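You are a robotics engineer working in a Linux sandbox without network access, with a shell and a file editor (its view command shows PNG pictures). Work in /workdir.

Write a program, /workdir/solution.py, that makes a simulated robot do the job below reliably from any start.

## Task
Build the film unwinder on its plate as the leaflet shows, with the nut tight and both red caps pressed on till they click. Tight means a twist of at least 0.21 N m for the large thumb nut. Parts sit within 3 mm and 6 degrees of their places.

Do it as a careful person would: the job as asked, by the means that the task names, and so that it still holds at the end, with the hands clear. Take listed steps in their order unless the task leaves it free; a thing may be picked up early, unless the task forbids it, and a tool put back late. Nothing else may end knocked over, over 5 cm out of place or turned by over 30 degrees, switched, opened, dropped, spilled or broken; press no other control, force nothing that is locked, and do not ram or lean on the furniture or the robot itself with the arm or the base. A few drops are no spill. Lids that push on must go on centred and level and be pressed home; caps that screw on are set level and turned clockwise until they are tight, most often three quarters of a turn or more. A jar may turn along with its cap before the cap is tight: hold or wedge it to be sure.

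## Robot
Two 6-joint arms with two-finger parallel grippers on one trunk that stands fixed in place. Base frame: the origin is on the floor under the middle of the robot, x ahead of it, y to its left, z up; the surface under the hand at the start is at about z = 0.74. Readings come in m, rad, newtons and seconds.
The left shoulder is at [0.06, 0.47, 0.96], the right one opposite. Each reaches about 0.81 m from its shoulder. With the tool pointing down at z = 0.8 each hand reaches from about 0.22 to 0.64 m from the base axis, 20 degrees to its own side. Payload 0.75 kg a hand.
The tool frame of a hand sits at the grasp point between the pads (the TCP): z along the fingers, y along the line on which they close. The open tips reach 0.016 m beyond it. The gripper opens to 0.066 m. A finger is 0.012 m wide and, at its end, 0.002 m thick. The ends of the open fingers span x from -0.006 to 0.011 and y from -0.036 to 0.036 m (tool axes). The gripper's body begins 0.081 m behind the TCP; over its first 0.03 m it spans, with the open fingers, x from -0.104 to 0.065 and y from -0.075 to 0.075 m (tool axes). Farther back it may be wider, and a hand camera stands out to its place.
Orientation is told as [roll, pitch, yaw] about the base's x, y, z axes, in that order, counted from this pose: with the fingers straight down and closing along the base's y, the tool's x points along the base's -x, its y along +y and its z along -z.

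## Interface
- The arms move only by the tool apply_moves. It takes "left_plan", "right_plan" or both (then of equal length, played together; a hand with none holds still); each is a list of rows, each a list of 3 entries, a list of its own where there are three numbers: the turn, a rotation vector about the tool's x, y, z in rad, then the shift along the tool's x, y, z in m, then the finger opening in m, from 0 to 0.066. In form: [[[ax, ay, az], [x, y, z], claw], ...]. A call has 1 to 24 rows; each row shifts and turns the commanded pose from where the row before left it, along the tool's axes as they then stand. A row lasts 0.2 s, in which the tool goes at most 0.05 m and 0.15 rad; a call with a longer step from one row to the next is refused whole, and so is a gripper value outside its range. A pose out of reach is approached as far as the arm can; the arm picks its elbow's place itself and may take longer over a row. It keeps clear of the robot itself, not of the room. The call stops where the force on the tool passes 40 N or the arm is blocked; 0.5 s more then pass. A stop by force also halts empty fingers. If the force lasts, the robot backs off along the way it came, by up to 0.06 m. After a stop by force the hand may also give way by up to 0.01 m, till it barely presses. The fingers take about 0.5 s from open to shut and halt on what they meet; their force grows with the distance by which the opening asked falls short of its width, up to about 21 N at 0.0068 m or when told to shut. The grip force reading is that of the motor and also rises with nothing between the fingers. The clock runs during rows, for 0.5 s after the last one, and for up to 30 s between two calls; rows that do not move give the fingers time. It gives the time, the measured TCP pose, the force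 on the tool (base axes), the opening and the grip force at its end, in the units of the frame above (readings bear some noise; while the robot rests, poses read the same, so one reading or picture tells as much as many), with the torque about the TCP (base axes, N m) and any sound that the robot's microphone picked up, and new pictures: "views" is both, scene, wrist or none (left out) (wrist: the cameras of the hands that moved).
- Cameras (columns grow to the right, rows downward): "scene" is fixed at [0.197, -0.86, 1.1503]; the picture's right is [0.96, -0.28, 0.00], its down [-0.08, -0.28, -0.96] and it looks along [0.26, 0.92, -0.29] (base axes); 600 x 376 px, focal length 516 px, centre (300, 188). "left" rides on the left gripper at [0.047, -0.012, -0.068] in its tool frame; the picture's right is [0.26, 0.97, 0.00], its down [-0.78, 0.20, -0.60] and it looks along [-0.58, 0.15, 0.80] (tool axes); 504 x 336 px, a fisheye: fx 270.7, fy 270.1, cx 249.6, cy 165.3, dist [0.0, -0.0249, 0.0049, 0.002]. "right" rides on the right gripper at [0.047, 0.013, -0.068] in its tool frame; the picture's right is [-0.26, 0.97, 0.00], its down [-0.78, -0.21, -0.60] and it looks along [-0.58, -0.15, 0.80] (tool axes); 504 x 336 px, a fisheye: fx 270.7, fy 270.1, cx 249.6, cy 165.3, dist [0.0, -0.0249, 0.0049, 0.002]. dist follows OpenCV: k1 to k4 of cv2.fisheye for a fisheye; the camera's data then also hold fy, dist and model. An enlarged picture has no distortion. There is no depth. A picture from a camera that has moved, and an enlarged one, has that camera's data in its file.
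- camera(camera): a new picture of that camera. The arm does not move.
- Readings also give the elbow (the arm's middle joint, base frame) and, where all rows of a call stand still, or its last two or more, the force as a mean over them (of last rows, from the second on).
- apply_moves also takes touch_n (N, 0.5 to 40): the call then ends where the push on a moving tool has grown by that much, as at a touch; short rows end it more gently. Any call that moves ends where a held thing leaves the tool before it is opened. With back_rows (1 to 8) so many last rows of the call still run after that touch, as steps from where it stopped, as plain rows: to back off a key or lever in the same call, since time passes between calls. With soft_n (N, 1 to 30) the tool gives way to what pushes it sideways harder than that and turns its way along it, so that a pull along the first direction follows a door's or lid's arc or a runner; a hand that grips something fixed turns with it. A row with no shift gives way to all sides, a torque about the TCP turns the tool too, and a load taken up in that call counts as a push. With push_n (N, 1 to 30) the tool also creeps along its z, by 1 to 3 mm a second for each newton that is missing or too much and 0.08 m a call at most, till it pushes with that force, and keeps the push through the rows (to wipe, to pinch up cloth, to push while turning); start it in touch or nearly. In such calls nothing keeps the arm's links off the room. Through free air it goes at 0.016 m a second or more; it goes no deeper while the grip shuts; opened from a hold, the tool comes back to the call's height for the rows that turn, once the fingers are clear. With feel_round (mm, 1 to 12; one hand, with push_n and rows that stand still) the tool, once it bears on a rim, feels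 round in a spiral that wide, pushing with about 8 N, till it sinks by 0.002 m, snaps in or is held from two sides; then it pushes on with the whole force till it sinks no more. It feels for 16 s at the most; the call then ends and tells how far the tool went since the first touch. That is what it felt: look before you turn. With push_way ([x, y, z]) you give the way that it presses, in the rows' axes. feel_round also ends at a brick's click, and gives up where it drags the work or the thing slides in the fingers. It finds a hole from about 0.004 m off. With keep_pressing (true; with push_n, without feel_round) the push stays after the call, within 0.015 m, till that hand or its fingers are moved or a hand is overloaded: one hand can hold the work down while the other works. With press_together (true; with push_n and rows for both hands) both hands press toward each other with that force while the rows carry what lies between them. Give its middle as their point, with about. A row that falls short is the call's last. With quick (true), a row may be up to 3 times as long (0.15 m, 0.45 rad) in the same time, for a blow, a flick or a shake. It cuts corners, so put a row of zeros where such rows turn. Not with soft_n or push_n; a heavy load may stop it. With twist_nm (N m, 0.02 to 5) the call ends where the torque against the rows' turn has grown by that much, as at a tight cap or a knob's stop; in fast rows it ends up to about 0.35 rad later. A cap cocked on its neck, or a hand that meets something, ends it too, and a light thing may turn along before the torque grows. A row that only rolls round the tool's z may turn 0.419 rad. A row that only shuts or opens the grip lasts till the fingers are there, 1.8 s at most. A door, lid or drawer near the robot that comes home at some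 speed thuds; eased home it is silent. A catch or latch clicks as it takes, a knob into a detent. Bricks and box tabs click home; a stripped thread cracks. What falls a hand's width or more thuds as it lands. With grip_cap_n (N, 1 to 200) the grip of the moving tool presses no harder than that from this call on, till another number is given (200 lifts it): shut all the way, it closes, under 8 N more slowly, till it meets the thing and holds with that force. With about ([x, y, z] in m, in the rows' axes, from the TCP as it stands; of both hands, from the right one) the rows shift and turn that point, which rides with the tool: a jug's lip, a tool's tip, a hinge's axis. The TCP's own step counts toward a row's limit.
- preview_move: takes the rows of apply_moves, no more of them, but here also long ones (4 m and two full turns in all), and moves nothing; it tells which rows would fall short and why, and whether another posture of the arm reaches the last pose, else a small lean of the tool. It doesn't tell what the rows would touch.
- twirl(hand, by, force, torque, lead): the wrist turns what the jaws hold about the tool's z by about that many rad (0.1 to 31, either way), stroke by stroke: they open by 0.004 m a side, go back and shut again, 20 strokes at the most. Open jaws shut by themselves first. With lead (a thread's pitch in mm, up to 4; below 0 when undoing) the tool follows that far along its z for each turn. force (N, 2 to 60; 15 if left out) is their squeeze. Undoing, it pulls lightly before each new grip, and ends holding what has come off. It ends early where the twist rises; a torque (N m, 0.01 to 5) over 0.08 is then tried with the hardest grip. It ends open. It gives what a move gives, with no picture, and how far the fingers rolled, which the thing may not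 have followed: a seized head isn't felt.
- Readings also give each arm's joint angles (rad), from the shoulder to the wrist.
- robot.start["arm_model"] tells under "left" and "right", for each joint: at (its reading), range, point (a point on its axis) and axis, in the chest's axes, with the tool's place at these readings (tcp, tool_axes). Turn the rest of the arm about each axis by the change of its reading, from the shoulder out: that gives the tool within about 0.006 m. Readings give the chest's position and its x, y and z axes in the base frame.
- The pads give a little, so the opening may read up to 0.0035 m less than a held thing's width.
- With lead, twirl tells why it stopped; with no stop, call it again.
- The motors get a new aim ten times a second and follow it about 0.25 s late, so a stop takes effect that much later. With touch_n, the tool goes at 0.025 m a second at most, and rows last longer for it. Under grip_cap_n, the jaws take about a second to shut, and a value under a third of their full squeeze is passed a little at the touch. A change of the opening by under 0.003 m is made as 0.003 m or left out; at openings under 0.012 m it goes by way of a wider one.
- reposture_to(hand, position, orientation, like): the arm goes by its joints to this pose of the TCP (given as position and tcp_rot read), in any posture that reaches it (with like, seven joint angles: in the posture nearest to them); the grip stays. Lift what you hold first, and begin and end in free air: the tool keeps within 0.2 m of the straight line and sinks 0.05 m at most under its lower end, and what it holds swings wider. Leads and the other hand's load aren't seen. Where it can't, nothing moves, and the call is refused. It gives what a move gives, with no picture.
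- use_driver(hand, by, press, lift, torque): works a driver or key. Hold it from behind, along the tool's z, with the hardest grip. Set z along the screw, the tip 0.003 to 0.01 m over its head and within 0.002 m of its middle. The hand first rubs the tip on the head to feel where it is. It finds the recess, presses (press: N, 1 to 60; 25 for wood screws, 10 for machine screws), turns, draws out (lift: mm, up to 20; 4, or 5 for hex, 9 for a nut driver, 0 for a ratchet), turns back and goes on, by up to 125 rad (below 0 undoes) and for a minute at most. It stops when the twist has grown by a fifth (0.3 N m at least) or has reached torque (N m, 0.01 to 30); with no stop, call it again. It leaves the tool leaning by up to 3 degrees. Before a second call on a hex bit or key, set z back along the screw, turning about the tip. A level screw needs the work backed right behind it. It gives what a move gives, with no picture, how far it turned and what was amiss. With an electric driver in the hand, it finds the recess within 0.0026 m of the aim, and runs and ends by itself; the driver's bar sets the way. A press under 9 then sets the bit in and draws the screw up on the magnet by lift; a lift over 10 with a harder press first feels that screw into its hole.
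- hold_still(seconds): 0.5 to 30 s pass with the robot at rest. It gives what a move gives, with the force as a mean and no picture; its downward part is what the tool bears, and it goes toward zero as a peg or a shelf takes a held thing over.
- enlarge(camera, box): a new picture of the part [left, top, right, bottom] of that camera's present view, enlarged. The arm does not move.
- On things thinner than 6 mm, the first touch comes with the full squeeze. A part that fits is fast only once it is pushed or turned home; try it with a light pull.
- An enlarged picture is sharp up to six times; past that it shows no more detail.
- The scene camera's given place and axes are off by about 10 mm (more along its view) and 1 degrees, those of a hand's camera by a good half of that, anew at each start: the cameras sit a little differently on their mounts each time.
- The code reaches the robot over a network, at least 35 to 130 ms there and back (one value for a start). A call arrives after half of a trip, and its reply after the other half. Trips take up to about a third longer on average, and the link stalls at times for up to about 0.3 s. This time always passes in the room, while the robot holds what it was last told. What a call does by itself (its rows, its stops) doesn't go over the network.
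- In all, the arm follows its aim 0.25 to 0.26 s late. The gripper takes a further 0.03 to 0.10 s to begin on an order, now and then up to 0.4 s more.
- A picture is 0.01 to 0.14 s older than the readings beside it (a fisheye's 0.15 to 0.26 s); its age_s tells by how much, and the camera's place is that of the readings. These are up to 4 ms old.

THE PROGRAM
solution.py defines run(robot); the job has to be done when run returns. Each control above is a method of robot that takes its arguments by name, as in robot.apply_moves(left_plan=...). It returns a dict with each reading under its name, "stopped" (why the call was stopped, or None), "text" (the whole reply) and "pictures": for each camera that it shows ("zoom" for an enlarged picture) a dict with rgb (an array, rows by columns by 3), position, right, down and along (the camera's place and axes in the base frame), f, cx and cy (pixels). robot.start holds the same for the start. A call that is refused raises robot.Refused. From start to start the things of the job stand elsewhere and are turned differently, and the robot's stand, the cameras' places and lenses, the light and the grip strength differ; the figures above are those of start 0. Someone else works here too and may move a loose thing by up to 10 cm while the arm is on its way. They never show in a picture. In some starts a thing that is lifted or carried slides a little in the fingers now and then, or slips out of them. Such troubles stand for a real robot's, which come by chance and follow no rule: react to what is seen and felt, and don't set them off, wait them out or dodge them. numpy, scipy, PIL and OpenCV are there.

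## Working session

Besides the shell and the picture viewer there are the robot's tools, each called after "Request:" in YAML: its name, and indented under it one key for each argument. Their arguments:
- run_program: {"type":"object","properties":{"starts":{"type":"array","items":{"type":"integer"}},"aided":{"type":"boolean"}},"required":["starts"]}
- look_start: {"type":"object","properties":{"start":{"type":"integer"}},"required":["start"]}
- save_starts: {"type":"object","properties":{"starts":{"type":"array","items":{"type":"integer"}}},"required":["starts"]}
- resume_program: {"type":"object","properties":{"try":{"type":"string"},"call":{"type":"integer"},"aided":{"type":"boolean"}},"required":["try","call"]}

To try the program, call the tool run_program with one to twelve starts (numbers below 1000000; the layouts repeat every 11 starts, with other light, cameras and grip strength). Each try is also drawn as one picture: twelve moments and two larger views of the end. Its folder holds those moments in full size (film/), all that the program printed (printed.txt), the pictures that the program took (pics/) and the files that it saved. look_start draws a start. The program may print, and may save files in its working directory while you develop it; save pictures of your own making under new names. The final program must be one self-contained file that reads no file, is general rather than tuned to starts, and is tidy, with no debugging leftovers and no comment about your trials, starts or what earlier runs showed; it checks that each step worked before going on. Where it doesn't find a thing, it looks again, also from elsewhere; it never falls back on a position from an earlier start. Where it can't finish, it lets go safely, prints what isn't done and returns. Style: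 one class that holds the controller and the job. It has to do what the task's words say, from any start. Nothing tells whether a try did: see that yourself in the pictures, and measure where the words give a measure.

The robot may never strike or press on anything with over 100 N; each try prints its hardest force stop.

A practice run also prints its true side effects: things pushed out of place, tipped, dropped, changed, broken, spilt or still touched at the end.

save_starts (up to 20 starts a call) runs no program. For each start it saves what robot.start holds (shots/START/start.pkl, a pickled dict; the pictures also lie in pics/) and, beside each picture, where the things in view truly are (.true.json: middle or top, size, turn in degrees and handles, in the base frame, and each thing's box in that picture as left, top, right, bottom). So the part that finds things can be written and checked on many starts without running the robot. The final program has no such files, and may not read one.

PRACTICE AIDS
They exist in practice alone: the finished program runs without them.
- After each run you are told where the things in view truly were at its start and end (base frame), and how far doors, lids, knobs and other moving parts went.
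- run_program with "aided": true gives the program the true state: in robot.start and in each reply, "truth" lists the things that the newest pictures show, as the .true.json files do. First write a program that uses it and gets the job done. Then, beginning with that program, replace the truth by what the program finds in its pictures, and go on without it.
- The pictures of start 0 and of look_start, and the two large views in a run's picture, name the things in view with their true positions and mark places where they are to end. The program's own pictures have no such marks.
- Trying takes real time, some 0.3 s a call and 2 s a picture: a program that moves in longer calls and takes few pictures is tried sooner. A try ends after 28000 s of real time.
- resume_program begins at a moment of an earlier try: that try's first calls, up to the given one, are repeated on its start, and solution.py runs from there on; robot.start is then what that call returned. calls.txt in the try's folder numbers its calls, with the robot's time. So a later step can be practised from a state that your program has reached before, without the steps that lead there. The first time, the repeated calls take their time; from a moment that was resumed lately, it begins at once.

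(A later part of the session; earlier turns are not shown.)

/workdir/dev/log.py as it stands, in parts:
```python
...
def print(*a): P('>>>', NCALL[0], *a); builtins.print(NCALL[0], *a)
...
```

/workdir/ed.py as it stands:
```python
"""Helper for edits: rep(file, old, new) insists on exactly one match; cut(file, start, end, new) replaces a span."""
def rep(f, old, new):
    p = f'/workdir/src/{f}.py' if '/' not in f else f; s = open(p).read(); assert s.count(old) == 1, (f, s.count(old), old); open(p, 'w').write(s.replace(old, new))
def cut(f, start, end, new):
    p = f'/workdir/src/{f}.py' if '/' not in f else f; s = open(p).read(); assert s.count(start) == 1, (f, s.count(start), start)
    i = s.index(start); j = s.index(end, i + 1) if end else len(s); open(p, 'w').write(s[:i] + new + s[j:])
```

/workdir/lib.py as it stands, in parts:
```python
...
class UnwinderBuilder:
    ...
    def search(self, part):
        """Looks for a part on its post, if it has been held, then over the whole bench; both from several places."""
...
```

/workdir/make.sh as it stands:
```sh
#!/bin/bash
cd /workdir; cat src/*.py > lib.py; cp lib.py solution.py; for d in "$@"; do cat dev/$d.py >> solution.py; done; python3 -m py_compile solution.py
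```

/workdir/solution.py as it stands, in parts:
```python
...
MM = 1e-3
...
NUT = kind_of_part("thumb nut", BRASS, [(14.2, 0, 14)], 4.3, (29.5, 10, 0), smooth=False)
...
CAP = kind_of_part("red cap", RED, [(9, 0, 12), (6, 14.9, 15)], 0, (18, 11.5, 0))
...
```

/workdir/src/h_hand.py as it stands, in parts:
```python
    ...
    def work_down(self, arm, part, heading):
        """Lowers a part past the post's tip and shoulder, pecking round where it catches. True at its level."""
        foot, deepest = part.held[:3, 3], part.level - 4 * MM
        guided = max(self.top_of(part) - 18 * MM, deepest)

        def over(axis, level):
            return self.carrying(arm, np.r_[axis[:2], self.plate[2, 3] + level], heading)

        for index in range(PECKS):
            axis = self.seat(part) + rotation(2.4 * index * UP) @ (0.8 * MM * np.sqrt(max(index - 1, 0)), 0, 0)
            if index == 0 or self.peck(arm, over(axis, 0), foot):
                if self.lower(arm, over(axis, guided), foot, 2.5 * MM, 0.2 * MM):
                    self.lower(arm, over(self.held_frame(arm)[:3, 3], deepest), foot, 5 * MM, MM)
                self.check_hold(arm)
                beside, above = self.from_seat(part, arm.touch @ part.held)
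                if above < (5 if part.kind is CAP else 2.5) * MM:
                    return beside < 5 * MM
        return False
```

View /workdir/v/a.png

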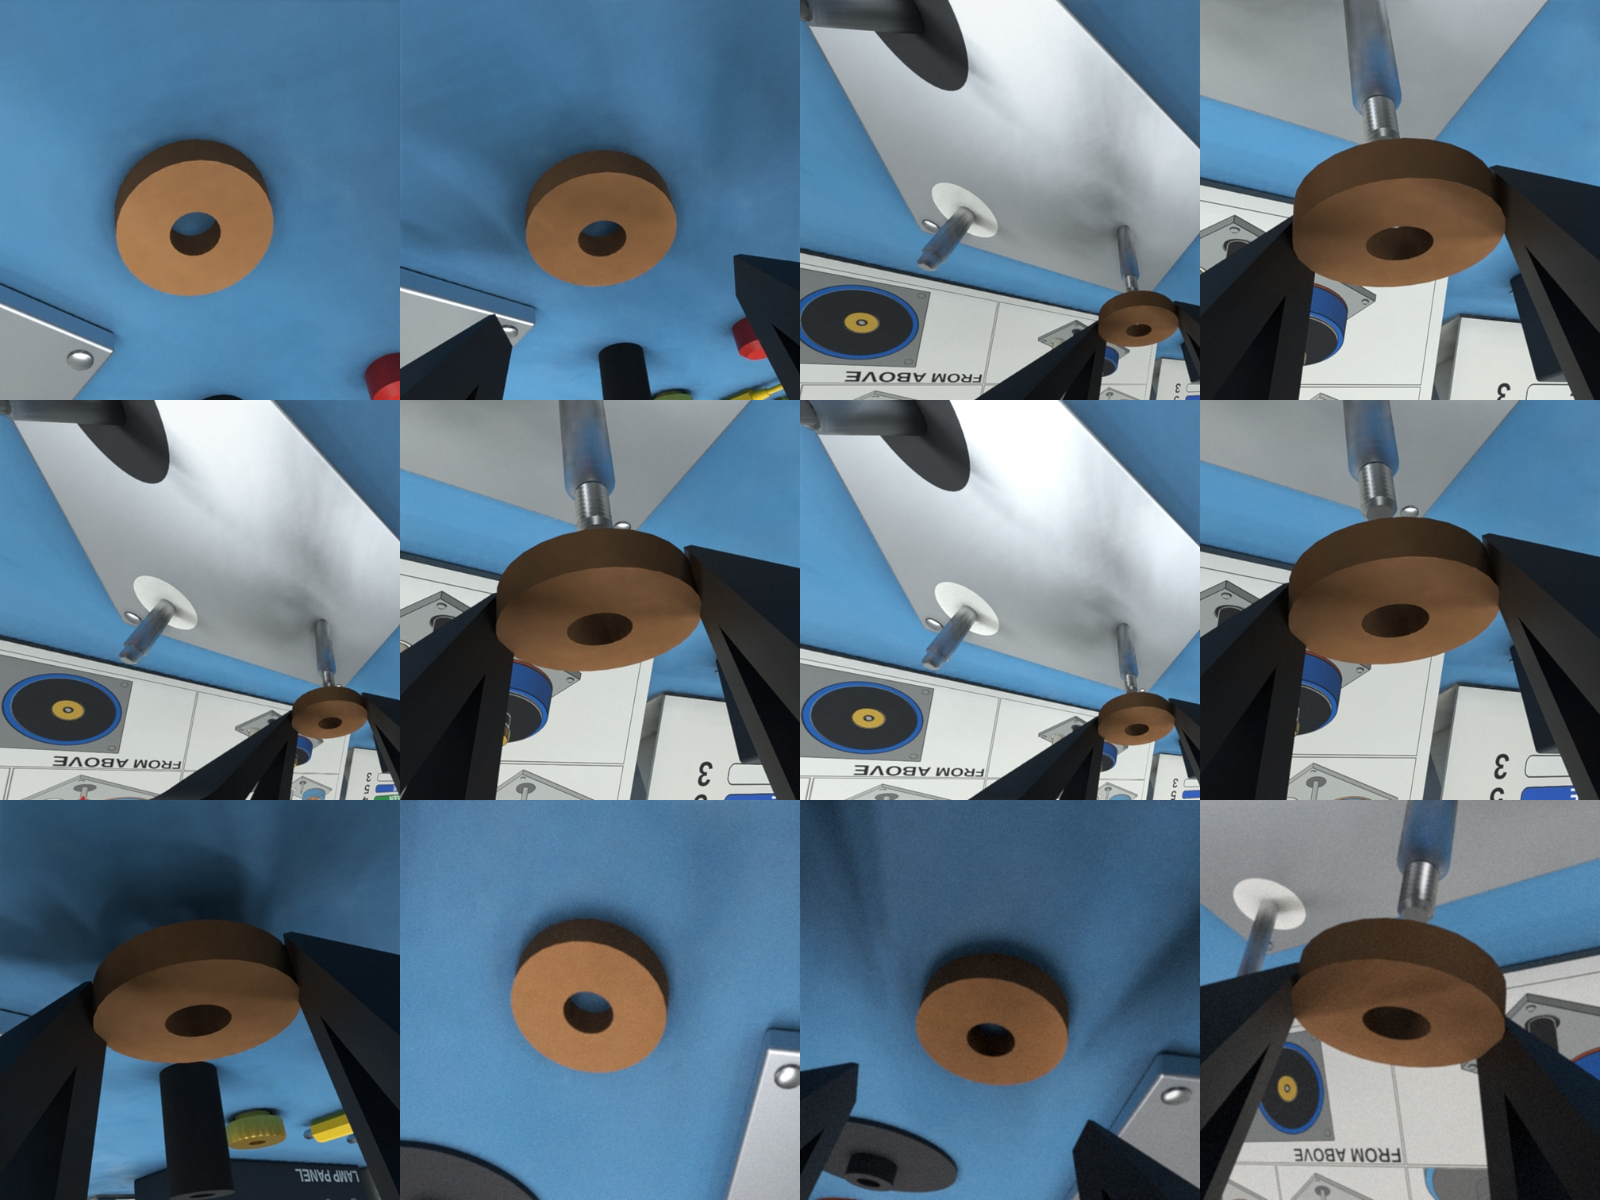

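```bash
cd /workdir; awk '/ADVANCE/{n++} n==1' runs/043_start84005/log.txt | cut -c1-230 | sed -n '1,110p'
```

```text
ADVANCE 48 brake washer
[48-48 t=52] plan  ('brake washer', 'right', [0.45, 0.0, 1.43, 0.9, 0.75], None)
      g 49 l to [489.3  11.8 930. ] miss [ 1.8 -0.6  5.2 -3.9 -6.1  1.3] lead [  0.5 -28.7  -7.2  -1.4  10.8  -1.9] q3 0.59 F [ 7.  -7.6 -1.1] edges [-35.3   4.5]
      g 50 l to [ 270.  350. 1000.] miss [-1.8  0.1 -6.8 28.9 33.3  5.5] lead [  6.9  -6.5  -6.8 -10.8  21.4  11.2] q3 2.15 F [ 6.2 -4.   1.9] edges [-35.3   4.5]
      g 51 r to [396.2 -15.1 870. ] miss [ 2.5 -1.8 -1.   1.7 -2.1  1.9] lead [ 2.   7.3 -7.9 -1.5 -6.  -4.5] q3 1.47 F [-6.1 -8.8  0.8] edges [-33.9   7.1]
    fit 53 brake washer share 0.99 n 119 moved [ 0.1  1.5  2.  -1.6 -1.8 -0. ] tilt [-1.8  1.6]
[51-53 t=68] measure  
      g 54 r to [429.9  28.7 797.3] miss [-3.5 -1.2 -2.2  3.2  1.2 -1.5] lead [  0.4  -1.   32.4  -4.1 -25.3   4. ] q3 1.15 F [ 0.1 -0.9  2.8] edges [-33.9   4.3]
      c 55 ask [-2.8 -1.  -6.5] got [-4.3  0.8 -6. ] at [-104.1   92.1   28.5] F [2.5 1.7 3.1] lead [  1.   -1.8  35.6   0.3 -26.9  -3.4] w 56.1
      c 56 ask [ 0.6 -1.6 -1.7] got [ 0.  -3.  -4.9] at [-104.1   89.1   23.6] F [1.7 3.3 3.3] lead [ -2.7  -1.4  22.5  -4.3 -12.5  -0.3] w 56.1
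[54-56 t=72] settle True [ 0.8  1.   0.7  0.6  2.6 -5.6]
    fit 58 brake washer share 0.98 n 118 moved [ 0.2  0.1  0.  -1.8 -1.7 -0. ] tilt [-1.7  1.8]
[56-58 t=73] measure  
      c 59 ask [ 0.9  1.2 -4.2] got [ 1.5  0.8 -2.2] at [-102.7   89.6   20.9] F [ -8.3 -11.6   1.9] lead [ -2.7   1.   15.8   2.1 -18.2  -0.6] w 56.1
      c 60 ask [-0.3  0.5 -2.5] got [-1.2  0.5 -2. ] at [-103.8   90.1   18.9] F [-6.5 -7.6  3.7] lead [ -2.8   2.3  15.9   1.5 -22.1  -4.2] w 56.1
[58-60 t=74] settle True [ 0.7  0.1 -2.6  0.5 -3.6  1.3]
      c 61 ask [ 0.4  0.1 -6. ] got [ 1.5  1.4 -4. ] at [-102.3   91.5   14.9] F [-1.6 -2.7  2.8] lead [ -1.5   4.1  17.2  -8.  -17.3   0.2] w 56.1
      c 62 ask [-0.5 -0.7 -6. ] got [ 0.7  0.1 -3.7] at [-101.6   91.6   11.2] F [-1.5 -0.9  2.6] lead [ -1.7   7.5  15.7  -3.1 -11.2  -0.6] w 56.1
      c 63 ask [-0.9 -0.8 -6. ] got [-2.7 -1.4 -8.2] at [-104.3   90.2    3. ] F [-4.5 -6.5  3.3] lead [ -2.2   6.2  11.9  -5.6 -10.6   4.1] w 56.1
      c 64 ask [ 0.7  0.  -3.9] got [ 0.2 -1.9 -5. ] at [-104.1   88.3   -2. ] F [-5.5 -7.4  3.6] lead [ -1.8   5.6  11.9  -6.  -19.5   1.7] w 56.1
      c 65 ask [ 0.6  1.1 -1.5] got [ 0.5  0.9 -1.9] at [-103.6   89.2   -3.9] F [-4.2 -7.   4. ] lead [ -1.8   6.2   8.5  -1.5 -15.4  -4.5] w 56.1
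      c 66 ask [ 0.3  0.6 -1.5] got [ 0.9  0.8 -0.9] at [-102.7   90.    -4.8] F [ -8.8 -12.1   5.8] lead [ -1.8   4.9  14.2   1.3 -21.3 -11.2] w 56.1
[60-66 t=79] lower True [-0.4  0.2  0.1  1.2 -2.6  2. ]
[66-66 t=79] settle True [-0.4  0.2  0.1  1.2 -2.6  2. ]
[66-67 t=81] grip  width 38.6 force 31.8
      g 68 r to [431.7  28.1 850.3] miss [  3.5   2.    9.2  16.5 -16.2   3.3] lead [ -2.7 -45.7  10.6   2.6 -14.8 -10. ] q3 1.15 F [ 0.  -1.2 -5.8] edges [-38.    5.3]
      g 69 r to [428.2  26.1 847.1] miss [-0.6 -0.9  1.6 -6.5  3.  -0.7] lead [ -2.2 -40.    6.8   0.4   0.9  -6.1] q3 1.14 F [ 7.6  9.  -3.2] edges [-38.7   5.3]
      g 70 r to [535.1 -23.1 850.3] miss [ 1.4  0.9  3.3 12.  -9.5 -2.5] lead [ -3.1  -2.3  14.7   2.  -14.6  -4.7] q3 0.88 F [-14.2 -12.4  -0.5] edges [-38.7   2.6]
[70-70 t=84] settle True [ 1.6  1.1  0.  12.  -9.5 -2.5]
    plate 72 right share 0.84 n 148 moved [ 0.2 -0.1  0.3 -2.7 -1.5 -1.4]
    fit 74 brake washer share 0.94 n 100 moved [ 0.7  0.6  2.8 21.4 26.5  0. ] tilt [ 36.9 -11.8]
[72-74 t=87] gauge True 
      c 75 ask [0.5 0.2 0. ] got [ -1.6  -1.7 -10.1] at [-2.1 33.1 70.7] F [14.4 14.4 -2.8] lead [  3.5 -45.9  17.4  -8.7 -14.6   1.4] w 38.6
      c 76 ask [1.7 1.5 5.9] got [-0.1  0.6  2.5] at [-2.2 33.7 73.1] F [ 5.6  5.1 -4.4] lead [  2.5 -44.    2.9  -7.9  -5.5   0.4] w 38.6
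      c 77 ask [1.8 1.1 0. ] got [2.3 1.9 3.1] at [ 0.1 35.6 76.2] F [14.6 13.2 -3.2] lead [  3.2 -41.2   5.6 -12.   -6.1   4.2] w 38.6
[74-77 t=89] settle True [-0.1 -0.6  1.8 -7.9  4.  -6.1]
      c 78 ask [-0.  -0.2 -2.5] got [1.4 1.5 2.3] at [ 1.4 37.  78.5] F [-13.4 -12.3   0.6] lead [ 0.4  0.5  9.9 -2.8 -7.7 -1.9] w 38.6
      c 79 ask [-0.8 -1.1 -2.5] got [-1.6 -1.1 -2.8] at [-0.2 35.9 75.6] F [-7.9 -5.5  1.4] lead [ -3.5  -1.   21.2  -4.6 -14.    0.9] w 38.6
      c 80 ask [ 0.1 -0.4 -2.5] got [ 1.7 -0.8 -1.4] at [ 1.6 35.1 74.3] F [0.8 1.7 3.1] lead [ -0.4  -0.7  23.4 -12.  -17.3   5.9] w 38.6
      c 81 ask [-0.8 -0.  -2.5] got [-1.2  0.  -3.1] at [ 0.4 35.1 71.2] F [-0.4 -0.3  3. ] lead [  2.1   1.3  16.5  -5.8 -10.3   1.5] w 38.6
      c 82 ask [-0.1 -0.  -2.5] got [-0.6 -0.5 -3.7] at [-0.2 34.6 67.5] F [-6.5 -5.9  1.9] lead [ 2.   1.2 13.2 -5.7 -9.   4.6] w 38.6
      c 83 ask [ 0.1  0.1 -2.5] got [-0.2 -0.2 -1.4] at [-0.4 34.4 66. ] F [-2.7 -2.2  1.8] lead [  2.    2.3  15.6  -5.9 -15.5   7.8] w 38.6
      c 84 ask [ 0.2  0.3 -2.5] got [-0.8  0.2 -2.5] at [-1.3 34.6 63.5] F [-3.2 -4.   3.5] lead [ -0.    2.8  15.8  -1.7 -20.1  -3.9] w 38.6
      c 85 ask [ 0.6  0.2 -2.5] got [ 0.8  2.  -1.5] at [-0.5 36.6 62. ] F [2.6 3.4 3.7] lead [-5.   4.9 12.1 -2.3 -9.3 -1.1] w 38.6
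      c 86 ask [ 0.2 -0.9 -2.5] got [ 0.5 -1.2 -3.2] at [ 0.  35.4 58.8] F [-6.1 -4.3  2.2] lead [-4.   3.6 10.9 -3.4 -6.5 -3. ] w 38.6
      c 87 ask [-0.  -0.1 -2.5] got [ 0.7 -1.8 -3. ] at [ 0.7 33.6 55.8] F [-6.5 -4.8  2.7] lead [ -1.3   2.3  13.3  -8.3 -12.1  -2.5] w 38.6
      c 88 ask [-0.4  0.7 -2.5] got [-1.   1.5 -1.2] at [-0.2 35.1 54.6] F [3.2 2.6 1.8] lead [ 0.1  5.8  9.8 -1.9 -9.4 -4.4] w 38.6
      c 89 ask [ 0.  -0.  -2.5] got [ 0.2  0.3 -2.2] at [-0.  35.4 52.4] F [1.6 1.3 3.3] lead [-0.   5.9 10.  -1.9 -7.9 -4.7] w 38.6
      c 90 ask [ 0.  -0.1 -2.5] got [-0.7 -0.4 -2.6] at [-0.7 35.  49.8] F [-6.9 -6.8  3.8] lead [ -4.4   6.   10.7   0.2 -12.4  -5.5] w 38.6
      c 91 ask [ 0.3 -0.  -1.5] got [ 1.   0.9 -0.6] at [ 0.3 35.9 49.2] F [2.4 1.9 3.4] lead [-4.2  7.1  9.6 -1.3 -5.6 -6.3] w 38.6
      c 92 ask [-0.2 -0.5 -1.5] got [ 0.3 -0.9 -2.6] at [ 0.7 35.  46.6] F [-2.9 -2.1  3.7] lead [-3.8  6.1  8.  -2.7 -2.4 -3.9] w 38.6
[77-92 t=101] lower True [-0.7 -0.   0.4 -0.6  4.4 -2.9]
      c 93 ask [ 0.  0. -5.] got [-0.5  0.1 -4. ] at [ 0.2 35.1 42.6] F [-4.8 -3.9  4.5] lead [-2.   8.6  7.  -8.9 -4.4  3.4] w 38.6
      c 94 ask [ 0. -0. -5.] got [-0.2  0.1 -5.3] at [-0.  35.2 37.3] F [-8.4 -6.3  2.8] lead [  1.6   6.2  11.5 -10.7  -9.4   0.6] w 38.6
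      c 95 ask [ 0. -0. -5.] got [ 0.  -0.2 -4.8] at [ 0.  35.  32.6] F [-7.4 -7.   4.2] lead [  0.9   6.1  12.6  -7.  -11.5   2. ] w 38.6
      c 96 ask [ 0.  0. -5.] got [ 0.3  0.1 -4.9] at [ 0.3 35.1 27.7] F [2.1 1.8 4.1] lead [  0.7   3.4  19.   -5.8 -17.    6.8] w 38.6
      c 97 ask [ 0. -0. -5.] got [ 0.7  0.5 -4.7] at [ 1.  35.7 22.9] F [2.9 2.8 3.8] lead [  0.6   2.2  21.   -4.4 -14.3   4. ] w 38.6
      c 98 ask [-0. -0. -5.] got [-0.1 -0.3 -5.2] at [ 0.9 35.4 17.8] F [2.9 1.8 2.9] lead [ 0.5  4.8 14.4 -2.3 -7.9  3.5] w 38.6
      c 99 ask [-0. -0. -5.] got [ 0.  -0.4 -4. ] at [ 1.  35.  13.8] F [-5.6 -2.8  3.2] lead [-1.5  7.7  4.2 -7.4 -8.2 -0.8] w 38.6
      c 100 ask [-0.  0. -5.] got [-0.3  0.  -4.1] at [ 0.7 35.   9.7] F [-4.4 -3.9  3.6] lead [-1.5 11.1 -0.1 -8.4 -5.9  2.8] w 38.6
      c 101 ask [-0. -0. -5.] got [ 0.6  0.2 -3.3] at [ 1.3 35.2  6.4] F [0.2 1.3 3.5] lead [-1.4 14.2 -1.4 -6.3 -4.1  2.5] w 38.6
      c 102 ask [-0. -0. -5.] got [ 0.5  0.3 -3.4] at [ 1.8 35.5  3. ] F [-13.6 -11.4   5.7] lead [ -1.1  13.5   6.1  -7.2 -12.4   1. ] w 38.6
      c 103 ask [-0.1 -0.  -3.5] got [-0.1  0.7 -0.2] at [ 1.7 36.1  2.7] F [-17.5 -16.9  10.6] lead [ -0.9  16.2  13.  -12.4 -23.6   1.6] w 38.6
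[92-104 t=110] lower False [-0.9 -1.  -6.6 -3.9 -6.7  3.1]
[104-106 t=115] peck False [-1.6 -1.1 -2.6 -4.6 -7.4  4.7]
[106-108 t=119] peck False [-1.6 -1.9 -2.7 -4.7 -4.7  4.3]
[108-110 t=123] peck False [-0.9 -0.1 -2.7 -8.9 -3.1  6.2]
[110-112 t=128] peck False [-2.6 -1.4 -2.7 -8.9 -3.1  4.2]
[112-114 t=132] peck False [-0.3 -1.8 -2.8 -1.5  1.1  1.1]
[114-116 t=136] peck False [-1.7  0.4 -2.7 -6.3 -6.   8.4]
[116-118 t=141] peck False [-1.7 -1.8 -3.1 -1.5 -3.   3.9]
[77-118 t=141] work_down False ('brake washer', array([ 0.8, 35.1,  3.1]))
      g 119 r to [534.7 -23.2 844.8] miss [ 0.3  0.8  3.6  0.2  3.8 -4.6] lead [ -1.9 -39.  -17.6  -2.6  12.4  -5.3] q3 0.92 F [ 0.5  0.5 -4.2] edges [-40.   11.1]
      g 120 r to [533.9 -23.2 847.5] miss [-0.7  0.4 -0.7 -2.1  4.3  0.5] lead [  3.4 -37.  -10.8  -4.9  12.3  -0.6] q3 0.91 F [ 8.8  7.8 -4.7] edges [-38.9  11.1]
[120-120 t=143] settle True [-0.8  0.4 -3.5 -2.1  4.3  0.5]
    plate 122 right share 0.85 n 148 moved [-0.   0.1  0.2 -1.3 -0.2 -1.6]
    fit 124 brake washer share 0.95 n 100 moved [ 0.9  0.8  0.1 -6.1 -7.6 -0. ] tilt [-13.    2.4]
[122-124 t=145] gauge True 
[124-125 t=146] settle True [-0.5  0.  -4.7  6.   6.9  2.1]
      c 126 ask [-0.2  0.  -2.5] got [-2.   0.4 -1.4] at [-1.5 35.3 81.4] F [0.  0.8 2.4] lead [ -3.1  14.4 -10.7  -2.8   5.7  -6.6] w 38.4
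      c 127 ask [ 0.8 -0.2 -2.5] got [ 0.3 -0.8 -5.2] at [-1.2 34.6 76.2] F [-0.1  1.5  3.4] lead [-3.2  7.7 -4.1 -2.3 -2.9 -6.9] w 38.4
      c 128 ask [ 0.6  0.2 -2.5] got [ 0.5 -0.  -2.5] at [-0.7 34.5 73.7] F [-5.2 -5.2  2.9] lead [-3.2  7.  -2.  -1.8 -6.8 -6.9] w 38.4
      c 129 ask [ 0.3  0.2 -2.5] got [ 1.4  1.1 -0.5] at [ 0.7 35.6 73.2] F [1.7 2.3 3.5] lead [-2.4  7.4  2.3 -4.4 -5.7 -6.2] w 38.4
      c 130 ask [-0.3 -0.3 -2.5] got [ 0.3  0.2 -1.7] at [ 1.  35.9 71.5] F [-0.1  0.5  3.2] lead [-2.3  7.6  3.5 -4.3 -3.2 -8.1] w 38.4
      c 131 ask [-0.5 -0.5 -2.5] got [-0.3 -1.1 -4.4] at [ 0.7 34.8 67.2] F [-5.3 -5.6  1.7] lead [-0.3  5.   2.7 -8.5 -1.9  4.3] w 38.4
      c 132 ask [-0.3  0.1 -2.5] got [-0.1 -0.2 -1.4] at [ 0.6 34.5 65.7] F [-1.4 -1.9  1. ] lead [  5.    3.8  10.  -14.4 -11.9  14.1] w 38.4
      c 133 ask [-0.2  0.2 -2.5] got [ 0.1  0.4 -2.7] at [ 0.6 34.9 63. ] F [-1.7 -2.   2.2] lead [  2.7   1.8  12.9  -4.2 -13.1   1.3] w 38.4
      c 134 ask [-0.2  0.1 -2.5] got [-0.2  1.7 -1.1] at [ 0.4 36.6 61.9] F [1.3 2.2 4.5] lead [  2.3   1.6  16.9  -5.9 -12.8   3.7] w 38.4
      c 135 ask [-0.2 -0.8 -2.5] got [-0.3 -0.9 -3. ] at [ 0.1 35.6 58.9] F [2.2 2.4 4.2] lead [  1.7  -0.8  20.7  -7.5 -17.2   1.9] w 38.4
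      c 136 ask [-0.  -0.3 -2.5] got [-0.3 -0.5 -3.1] at [-0.2 35.1 55.8] F [2.2 2.1 3.7] lead [ -2.4   1.   14.8  -4.7 -12.   -3. ] w 38.4
      c 137 ask [ 0.  -0.  -2.5] got [ 0.  -0.5 -1.4] at [-0.2 34.6 54.4] F [3.2 2.9 3.8] lead [ -2.    4.2  12.3  -4.6 -12.6  -3.9] w 38.4
      c 138 ask [ 0.1  0.1 -2.5] got [ 0.4 -0.3 -1.6] at [ 0.2 34.3 52.8] F [2.3 3.4 3.1] lead [-1.   8.1  6.9 -4.8 -8.1 -4.3] w 38.4
      c 139 ask [-0.1  0.3 -2.5] got [-0.5  0.6 -3.3] at [-0.4 34.9 49.6] F [-11.5  -9.8   2.4] lead [ -1.1   5.8   1.5  -7.9 -10.8   3.4] w 38.4
      c 140 ask [ 0.1  0.  -1.5] got [ 1.1  1.  -0.3] at [ 0.7 35.9 49.2] F [-3.3 -2.8  3. ] lead [-0.5  5.6  3.9 -9.7 -7.1  4.2] w 38.4
      c 141 ask [-0.4 -0.4 -1.5] got [-0.1 -0.9 -2.4] at [ 0.7 34.9 46.8] F [-9.3 -8.4  2. ] lead [-0.5  6.   1.7 -6.  -5.2 -4.4] w 38.4
[125-141 t=159] lower True [-0.7  0.1  0.2 -1.5  1.  -2.3]
      c 142 ask [ 0.  0. -5.] got [-0.2  0.  -3.5] at [ 0.4 34.9 43.3] F [-8.  -7.3  3. ] lead [-0.5  8.4  2.1 -6.8 -8.6 -0.2] w 38.4
      c 143 ask [ 0. -0. -5.] got [-0.1  0.1 -5.1] at [ 0.3 35.1 38.2] F [-3.5 -2.3  3.4] lead [ -0.4   7.1  12.7  -8.2 -11.2   7.1] w 38.4
      c 144 ask [ 0. -0. -5.] got [-0.  -0.1 -4.8] at [ 0.3 35.  33.4] F [2.  0.7 3.3] lead [ -0.2   5.7  16.7  -8.3 -16.3   7.6] w 38.4
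      c 145 ask [ 0. -0. -5.] got [-0.2  0.2 -5.6] at [ 0.1 35.2 27.8] F [2.2 2.6 3.4] lead [ -0.6   3.7  18.9  -8.  -17.9   7.3] w 38.4
      c 146 ask [ 0. -0. -5.] got [ 0.5  0.3 -5.9] at [ 0.6 35.5 21.9] F [1.7 1.6 2.8] lead [ -0.3  -0.1  23.   -8.1 -17.6   7.9] w 38.4
      c 147 ask [ 0. -0. -5.] got [-0.3  0.  -4.5] at [ 0.3 35.5 17.4] F [2.5 2.6 3.1] lead [ -0.8   3.5  16.8  -6.5 -12.4   4.6] w 38.4
      c 148 ask [ 0. -0. -5.] got [-0.1 -0.2 -5.3] at [ 0.2 35.2 12.1] F [-5.  -3.6  3.3] lead [ -0.5   4.   14.4  -6.6 -10.4   4.6] w 38.4
      c 149 ask [ 0. -0. -5.] got [ 0.1  0.1 -4.5] at [ 0.3 35.3  7.7] F [3.3 3.5 3.7] lead [-0.4  5.6 12.3 -6.5 -7.9 -0.8] w 38.4
      c 150 ask [ 0. -0. -5.] got [ 0.4  0.3 -4.9] at [ 0.7 35.6  2.7] F [-12.4 -11.4   4.3] lead [  0.1   2.1  12.3  -8.3 -14.4   0.9] w 38.4
      c 151 ask [-0.  -0.  -3.4] got [0.4 0.4 0.1] at [ 1.1 36.   2.8] F [-10.8 -10.7   6.9] lead [  3.    6.9  14.3  -6.  -19.5   1.8] w 38.4
      c 152 ask [-0.  -0.1 -3.4] got [0.5 0.3 0.1] at [ 1.7 36.3  2.9] F [-7.7 -8.8 11.9] lead [  3.1  12.2  15.2  -5.9 -23.1   5.1] w 38.4
[141-153 t=169] lower False [-1.  -1.4 -6.8 -1.7  2.4 -2.8]
[153-155 t=173] peck False [-0.2 -0.4 -2.9  1.  -0.5 -2.8]
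[155-157 t=177] peck False [-0.7 -1.2 -3.  -2.3  4.5 -7.6]
```

```bash
cd /workdir; python3 - <<'E'
import glob, re, collections, numpy as np
L = dict(zip(['brake washer','roll hub','film roll','clamp disc','thumb nut','white roller','black roller','red cap'],[0,8,11,41,63.5,0,0,45]))
W = collections.defaultdict(list); I = collections.defaultdict(list); F=[]
for f in sorted(glob.glob('runs/*/log.txt')):
    last = None
    for l in open(f):
        m = re.search(r"(work_down|inspect) (True|False) \('([a-z ]+)', array\(\[(.*)\]", l)
        if m:
            z = float(m[4].split(',')[2]) - L[m[3]]
            if m[1] == 'work_down':
                (W[m[3]].append(z) if m[2] == 'True' else F.append((f[5:-8], m[3], round(z,1))))
            elif last == 'work_down' : I[m[3]].append(z)
            last = m[1]
for k in L: print(k.ljust(13), len(W[k]), np.percentile(W[k], (0,5,50,95,100)).round(1), '| seen', len(I[k]), np.percentile(I[k], (0,5,50,95,100)).round(1))
print(F)
E
```

```text
brake washer  44 [-1.4 -0.8  0.4  1.6  2.2] | seen 44 [-1.  -0.8 -0.3  0.4  0.7]
roll hub      44 [-1.4 -1.  -0.4  0.   0.4] | seen 44 [-0.8 -0.7 -0.2  0.3  0.9]
film roll     44 [-2.5 -2.2 -1.4 -0.4  0.1] | seen 44 [-1.6 -1.4 -0.6 -0.1  0. ]
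clamp disc    44 [-2.  -1.6 -0.8 -0.4 -0.1] | seen 44 [-1.4 -1.1 -0.6  0.1  0.4]
thumb nut     45 [-1.8 -1.1 -0.3  0.4  1.7] | seen 44 [-1.  -0.7  0.1  0.6  0.9]
white roller  43 [-1.1 -1.  -0.2  0.2  0.7] | seen 43 [-0.7 -0.6  0.   0.4  0.6]
black roller  43 [-1.3 -1.2 -0.6  0.2  2.4] | seen 43 [-1.4 -1.2 -0.6  0.2  0.4]
red cap       86 [-1.3 -0.6  0.8  1.7  2.9] | seen 86 [-0.8 -0.5  0.1  0.9  2. ]
[('029_start707', 'red cap', 6.6), ('040_start73001', 'thumb nut', 1.7), ('043_start84005', 'brake washer', 3.1), ('043_start84005', 'brake washer', 2.7), ('043_start84005', 'brake washer', 2.8)]
```

```bash
cd /workdir; python3 - <<'E'
from ed import rep
rep('src/h_hand.py', 'if above < (5 if part.kind is CAP else 2.5) * MM:', 'if above < (2.5 if part.kind is NUT else 5) * MM:')
E
./make.sh; diff bak/final_042.py solution.py; cp solution.py bak/final_044.py; rm -rf bak/src_044; cp -r src bak/src_044; df -h /workdir | tail -1
```

```text
1423c1423
<                 if above < (5 if part.kind is CAP else 2.5) * MM:
---
>                 if above < (2.5 if part.kind is NUT else 5) * MM:
/dev/vda        252G  8.2G   74G  11% /
```

Request:
run_program:
  starts: [84005]

```text
start 84005: the program ran to its end; ended at 880 s after 775 calls; force stops 0; side effects: none; picture: runs/044_start84005/film.png
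truly, at the start (base frame, m): brake washer middle [0.424, 0.032, 0.744], turned -34.0 degrees; roll hub middle [0.324, -0.214, 0.756], turned -90.0 degrees; guard film roll middle [0.327, 0.106, 0.755], turned -92.0 degrees; clamp disc middle [0.361, -0.072, 0.747], turned 7.0 degrees; black guide roller middle [0.486, 0.09, 0.762], turned 97.0 degrees; white guide roller middle [0.473, -0.221, 0.762], turned 107.0 degrees; large thumb nut middle [0.52, 0.16, 0.747], turned 76.0 degrees; red end cap middle [0.437, 0.128, 0.747], turned 168.0 degrees; red end cap middle [0.554, -0.215, 0.747], turned 167.0 degrees; yellow lead middle [0.376, 0.229, 0.743]; blue lead middle [0.376, 0.317, 0.743]; yellow plug middle [0.501, 0.207, 0.746], turned 90.0 degrees; yellow plug middle [0.501, 0.251, 0.746], turned 90.0 degrees; blue plug middle [0.501, 0.295, 0.746], turned 90.0 degrees; blue plug middle [0.501, 0.339, 0.746], turned 90.0 degrees; red lead middle [0.376, 0.405, 0.743]
truly, at the end (base frame, m): brake washer middle [0.53, -0.02, 0.752], turned -42.0 degrees; roll hub middle [0.529, -0.02, 0.772], turned -13.0 degrees; guard film roll middle [0.529, -0.02, 0.774], turned -113.0 degrees; clamp disc middle [0.53, -0.02, 0.796], turned -62.0 degrees; black guide roller middle [0.497, -0.116, 0.77], turned 21.0 degrees; white guide roller middle [0.564, -0.117, 0.77], turned 141.0 degrees; large thumb nut middle [0.53, -0.02, 0.81], turned 12.0 degrees; red end cap middle [0.563, -0.117, 0.801], turned -167.0 degrees; red end cap middle [0.497, -0.117, 0.801], turned 174.0 degrees; blue lead middle [0.376, 0.317, 0.743]; red lead middle [0.376, 0.405, 0.743]; yellow lead middle [0.376, 0.229, 0.743]; red tape gun middle [0.459, -0.371, 0.769], turned 10.0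 degrees; brown carton left bottom flap middle [0.33, -0.535, 0.748], turned to 0.0 degrees (shut 90.0, open 0.0); brown carton front bottom flap middle [0.326, -0.565, 0.742], turned to 0.0 degrees (shut 90.0, open 0.0); brown carton left wall middle [0.405, -0.535, 0.748], turned to 2.0 degrees (shut 90.0, open 0.0)
truly, parts that move: brown carton left bottom flap turns from 90 (shut) to 0 (open) degrees: 0 at the start, 0 to 0 on the way, 0 at the end; brown carton front bottom flap turns from 90 (shut) to 0 (open) degrees: 0 at the start, 0 to 0 on the way, 0 at the end; brown carton left wall turns from 90 (shut) to 0 (open) degrees: 2 at the start, 2 to 2 on the way, 2 at the end; brown carton left top flap turns from 90 (shut) to 0 (open) degrees: 0 at the start, 0 to 0 on the way, 0 at the end
The film unwinder is built.
```

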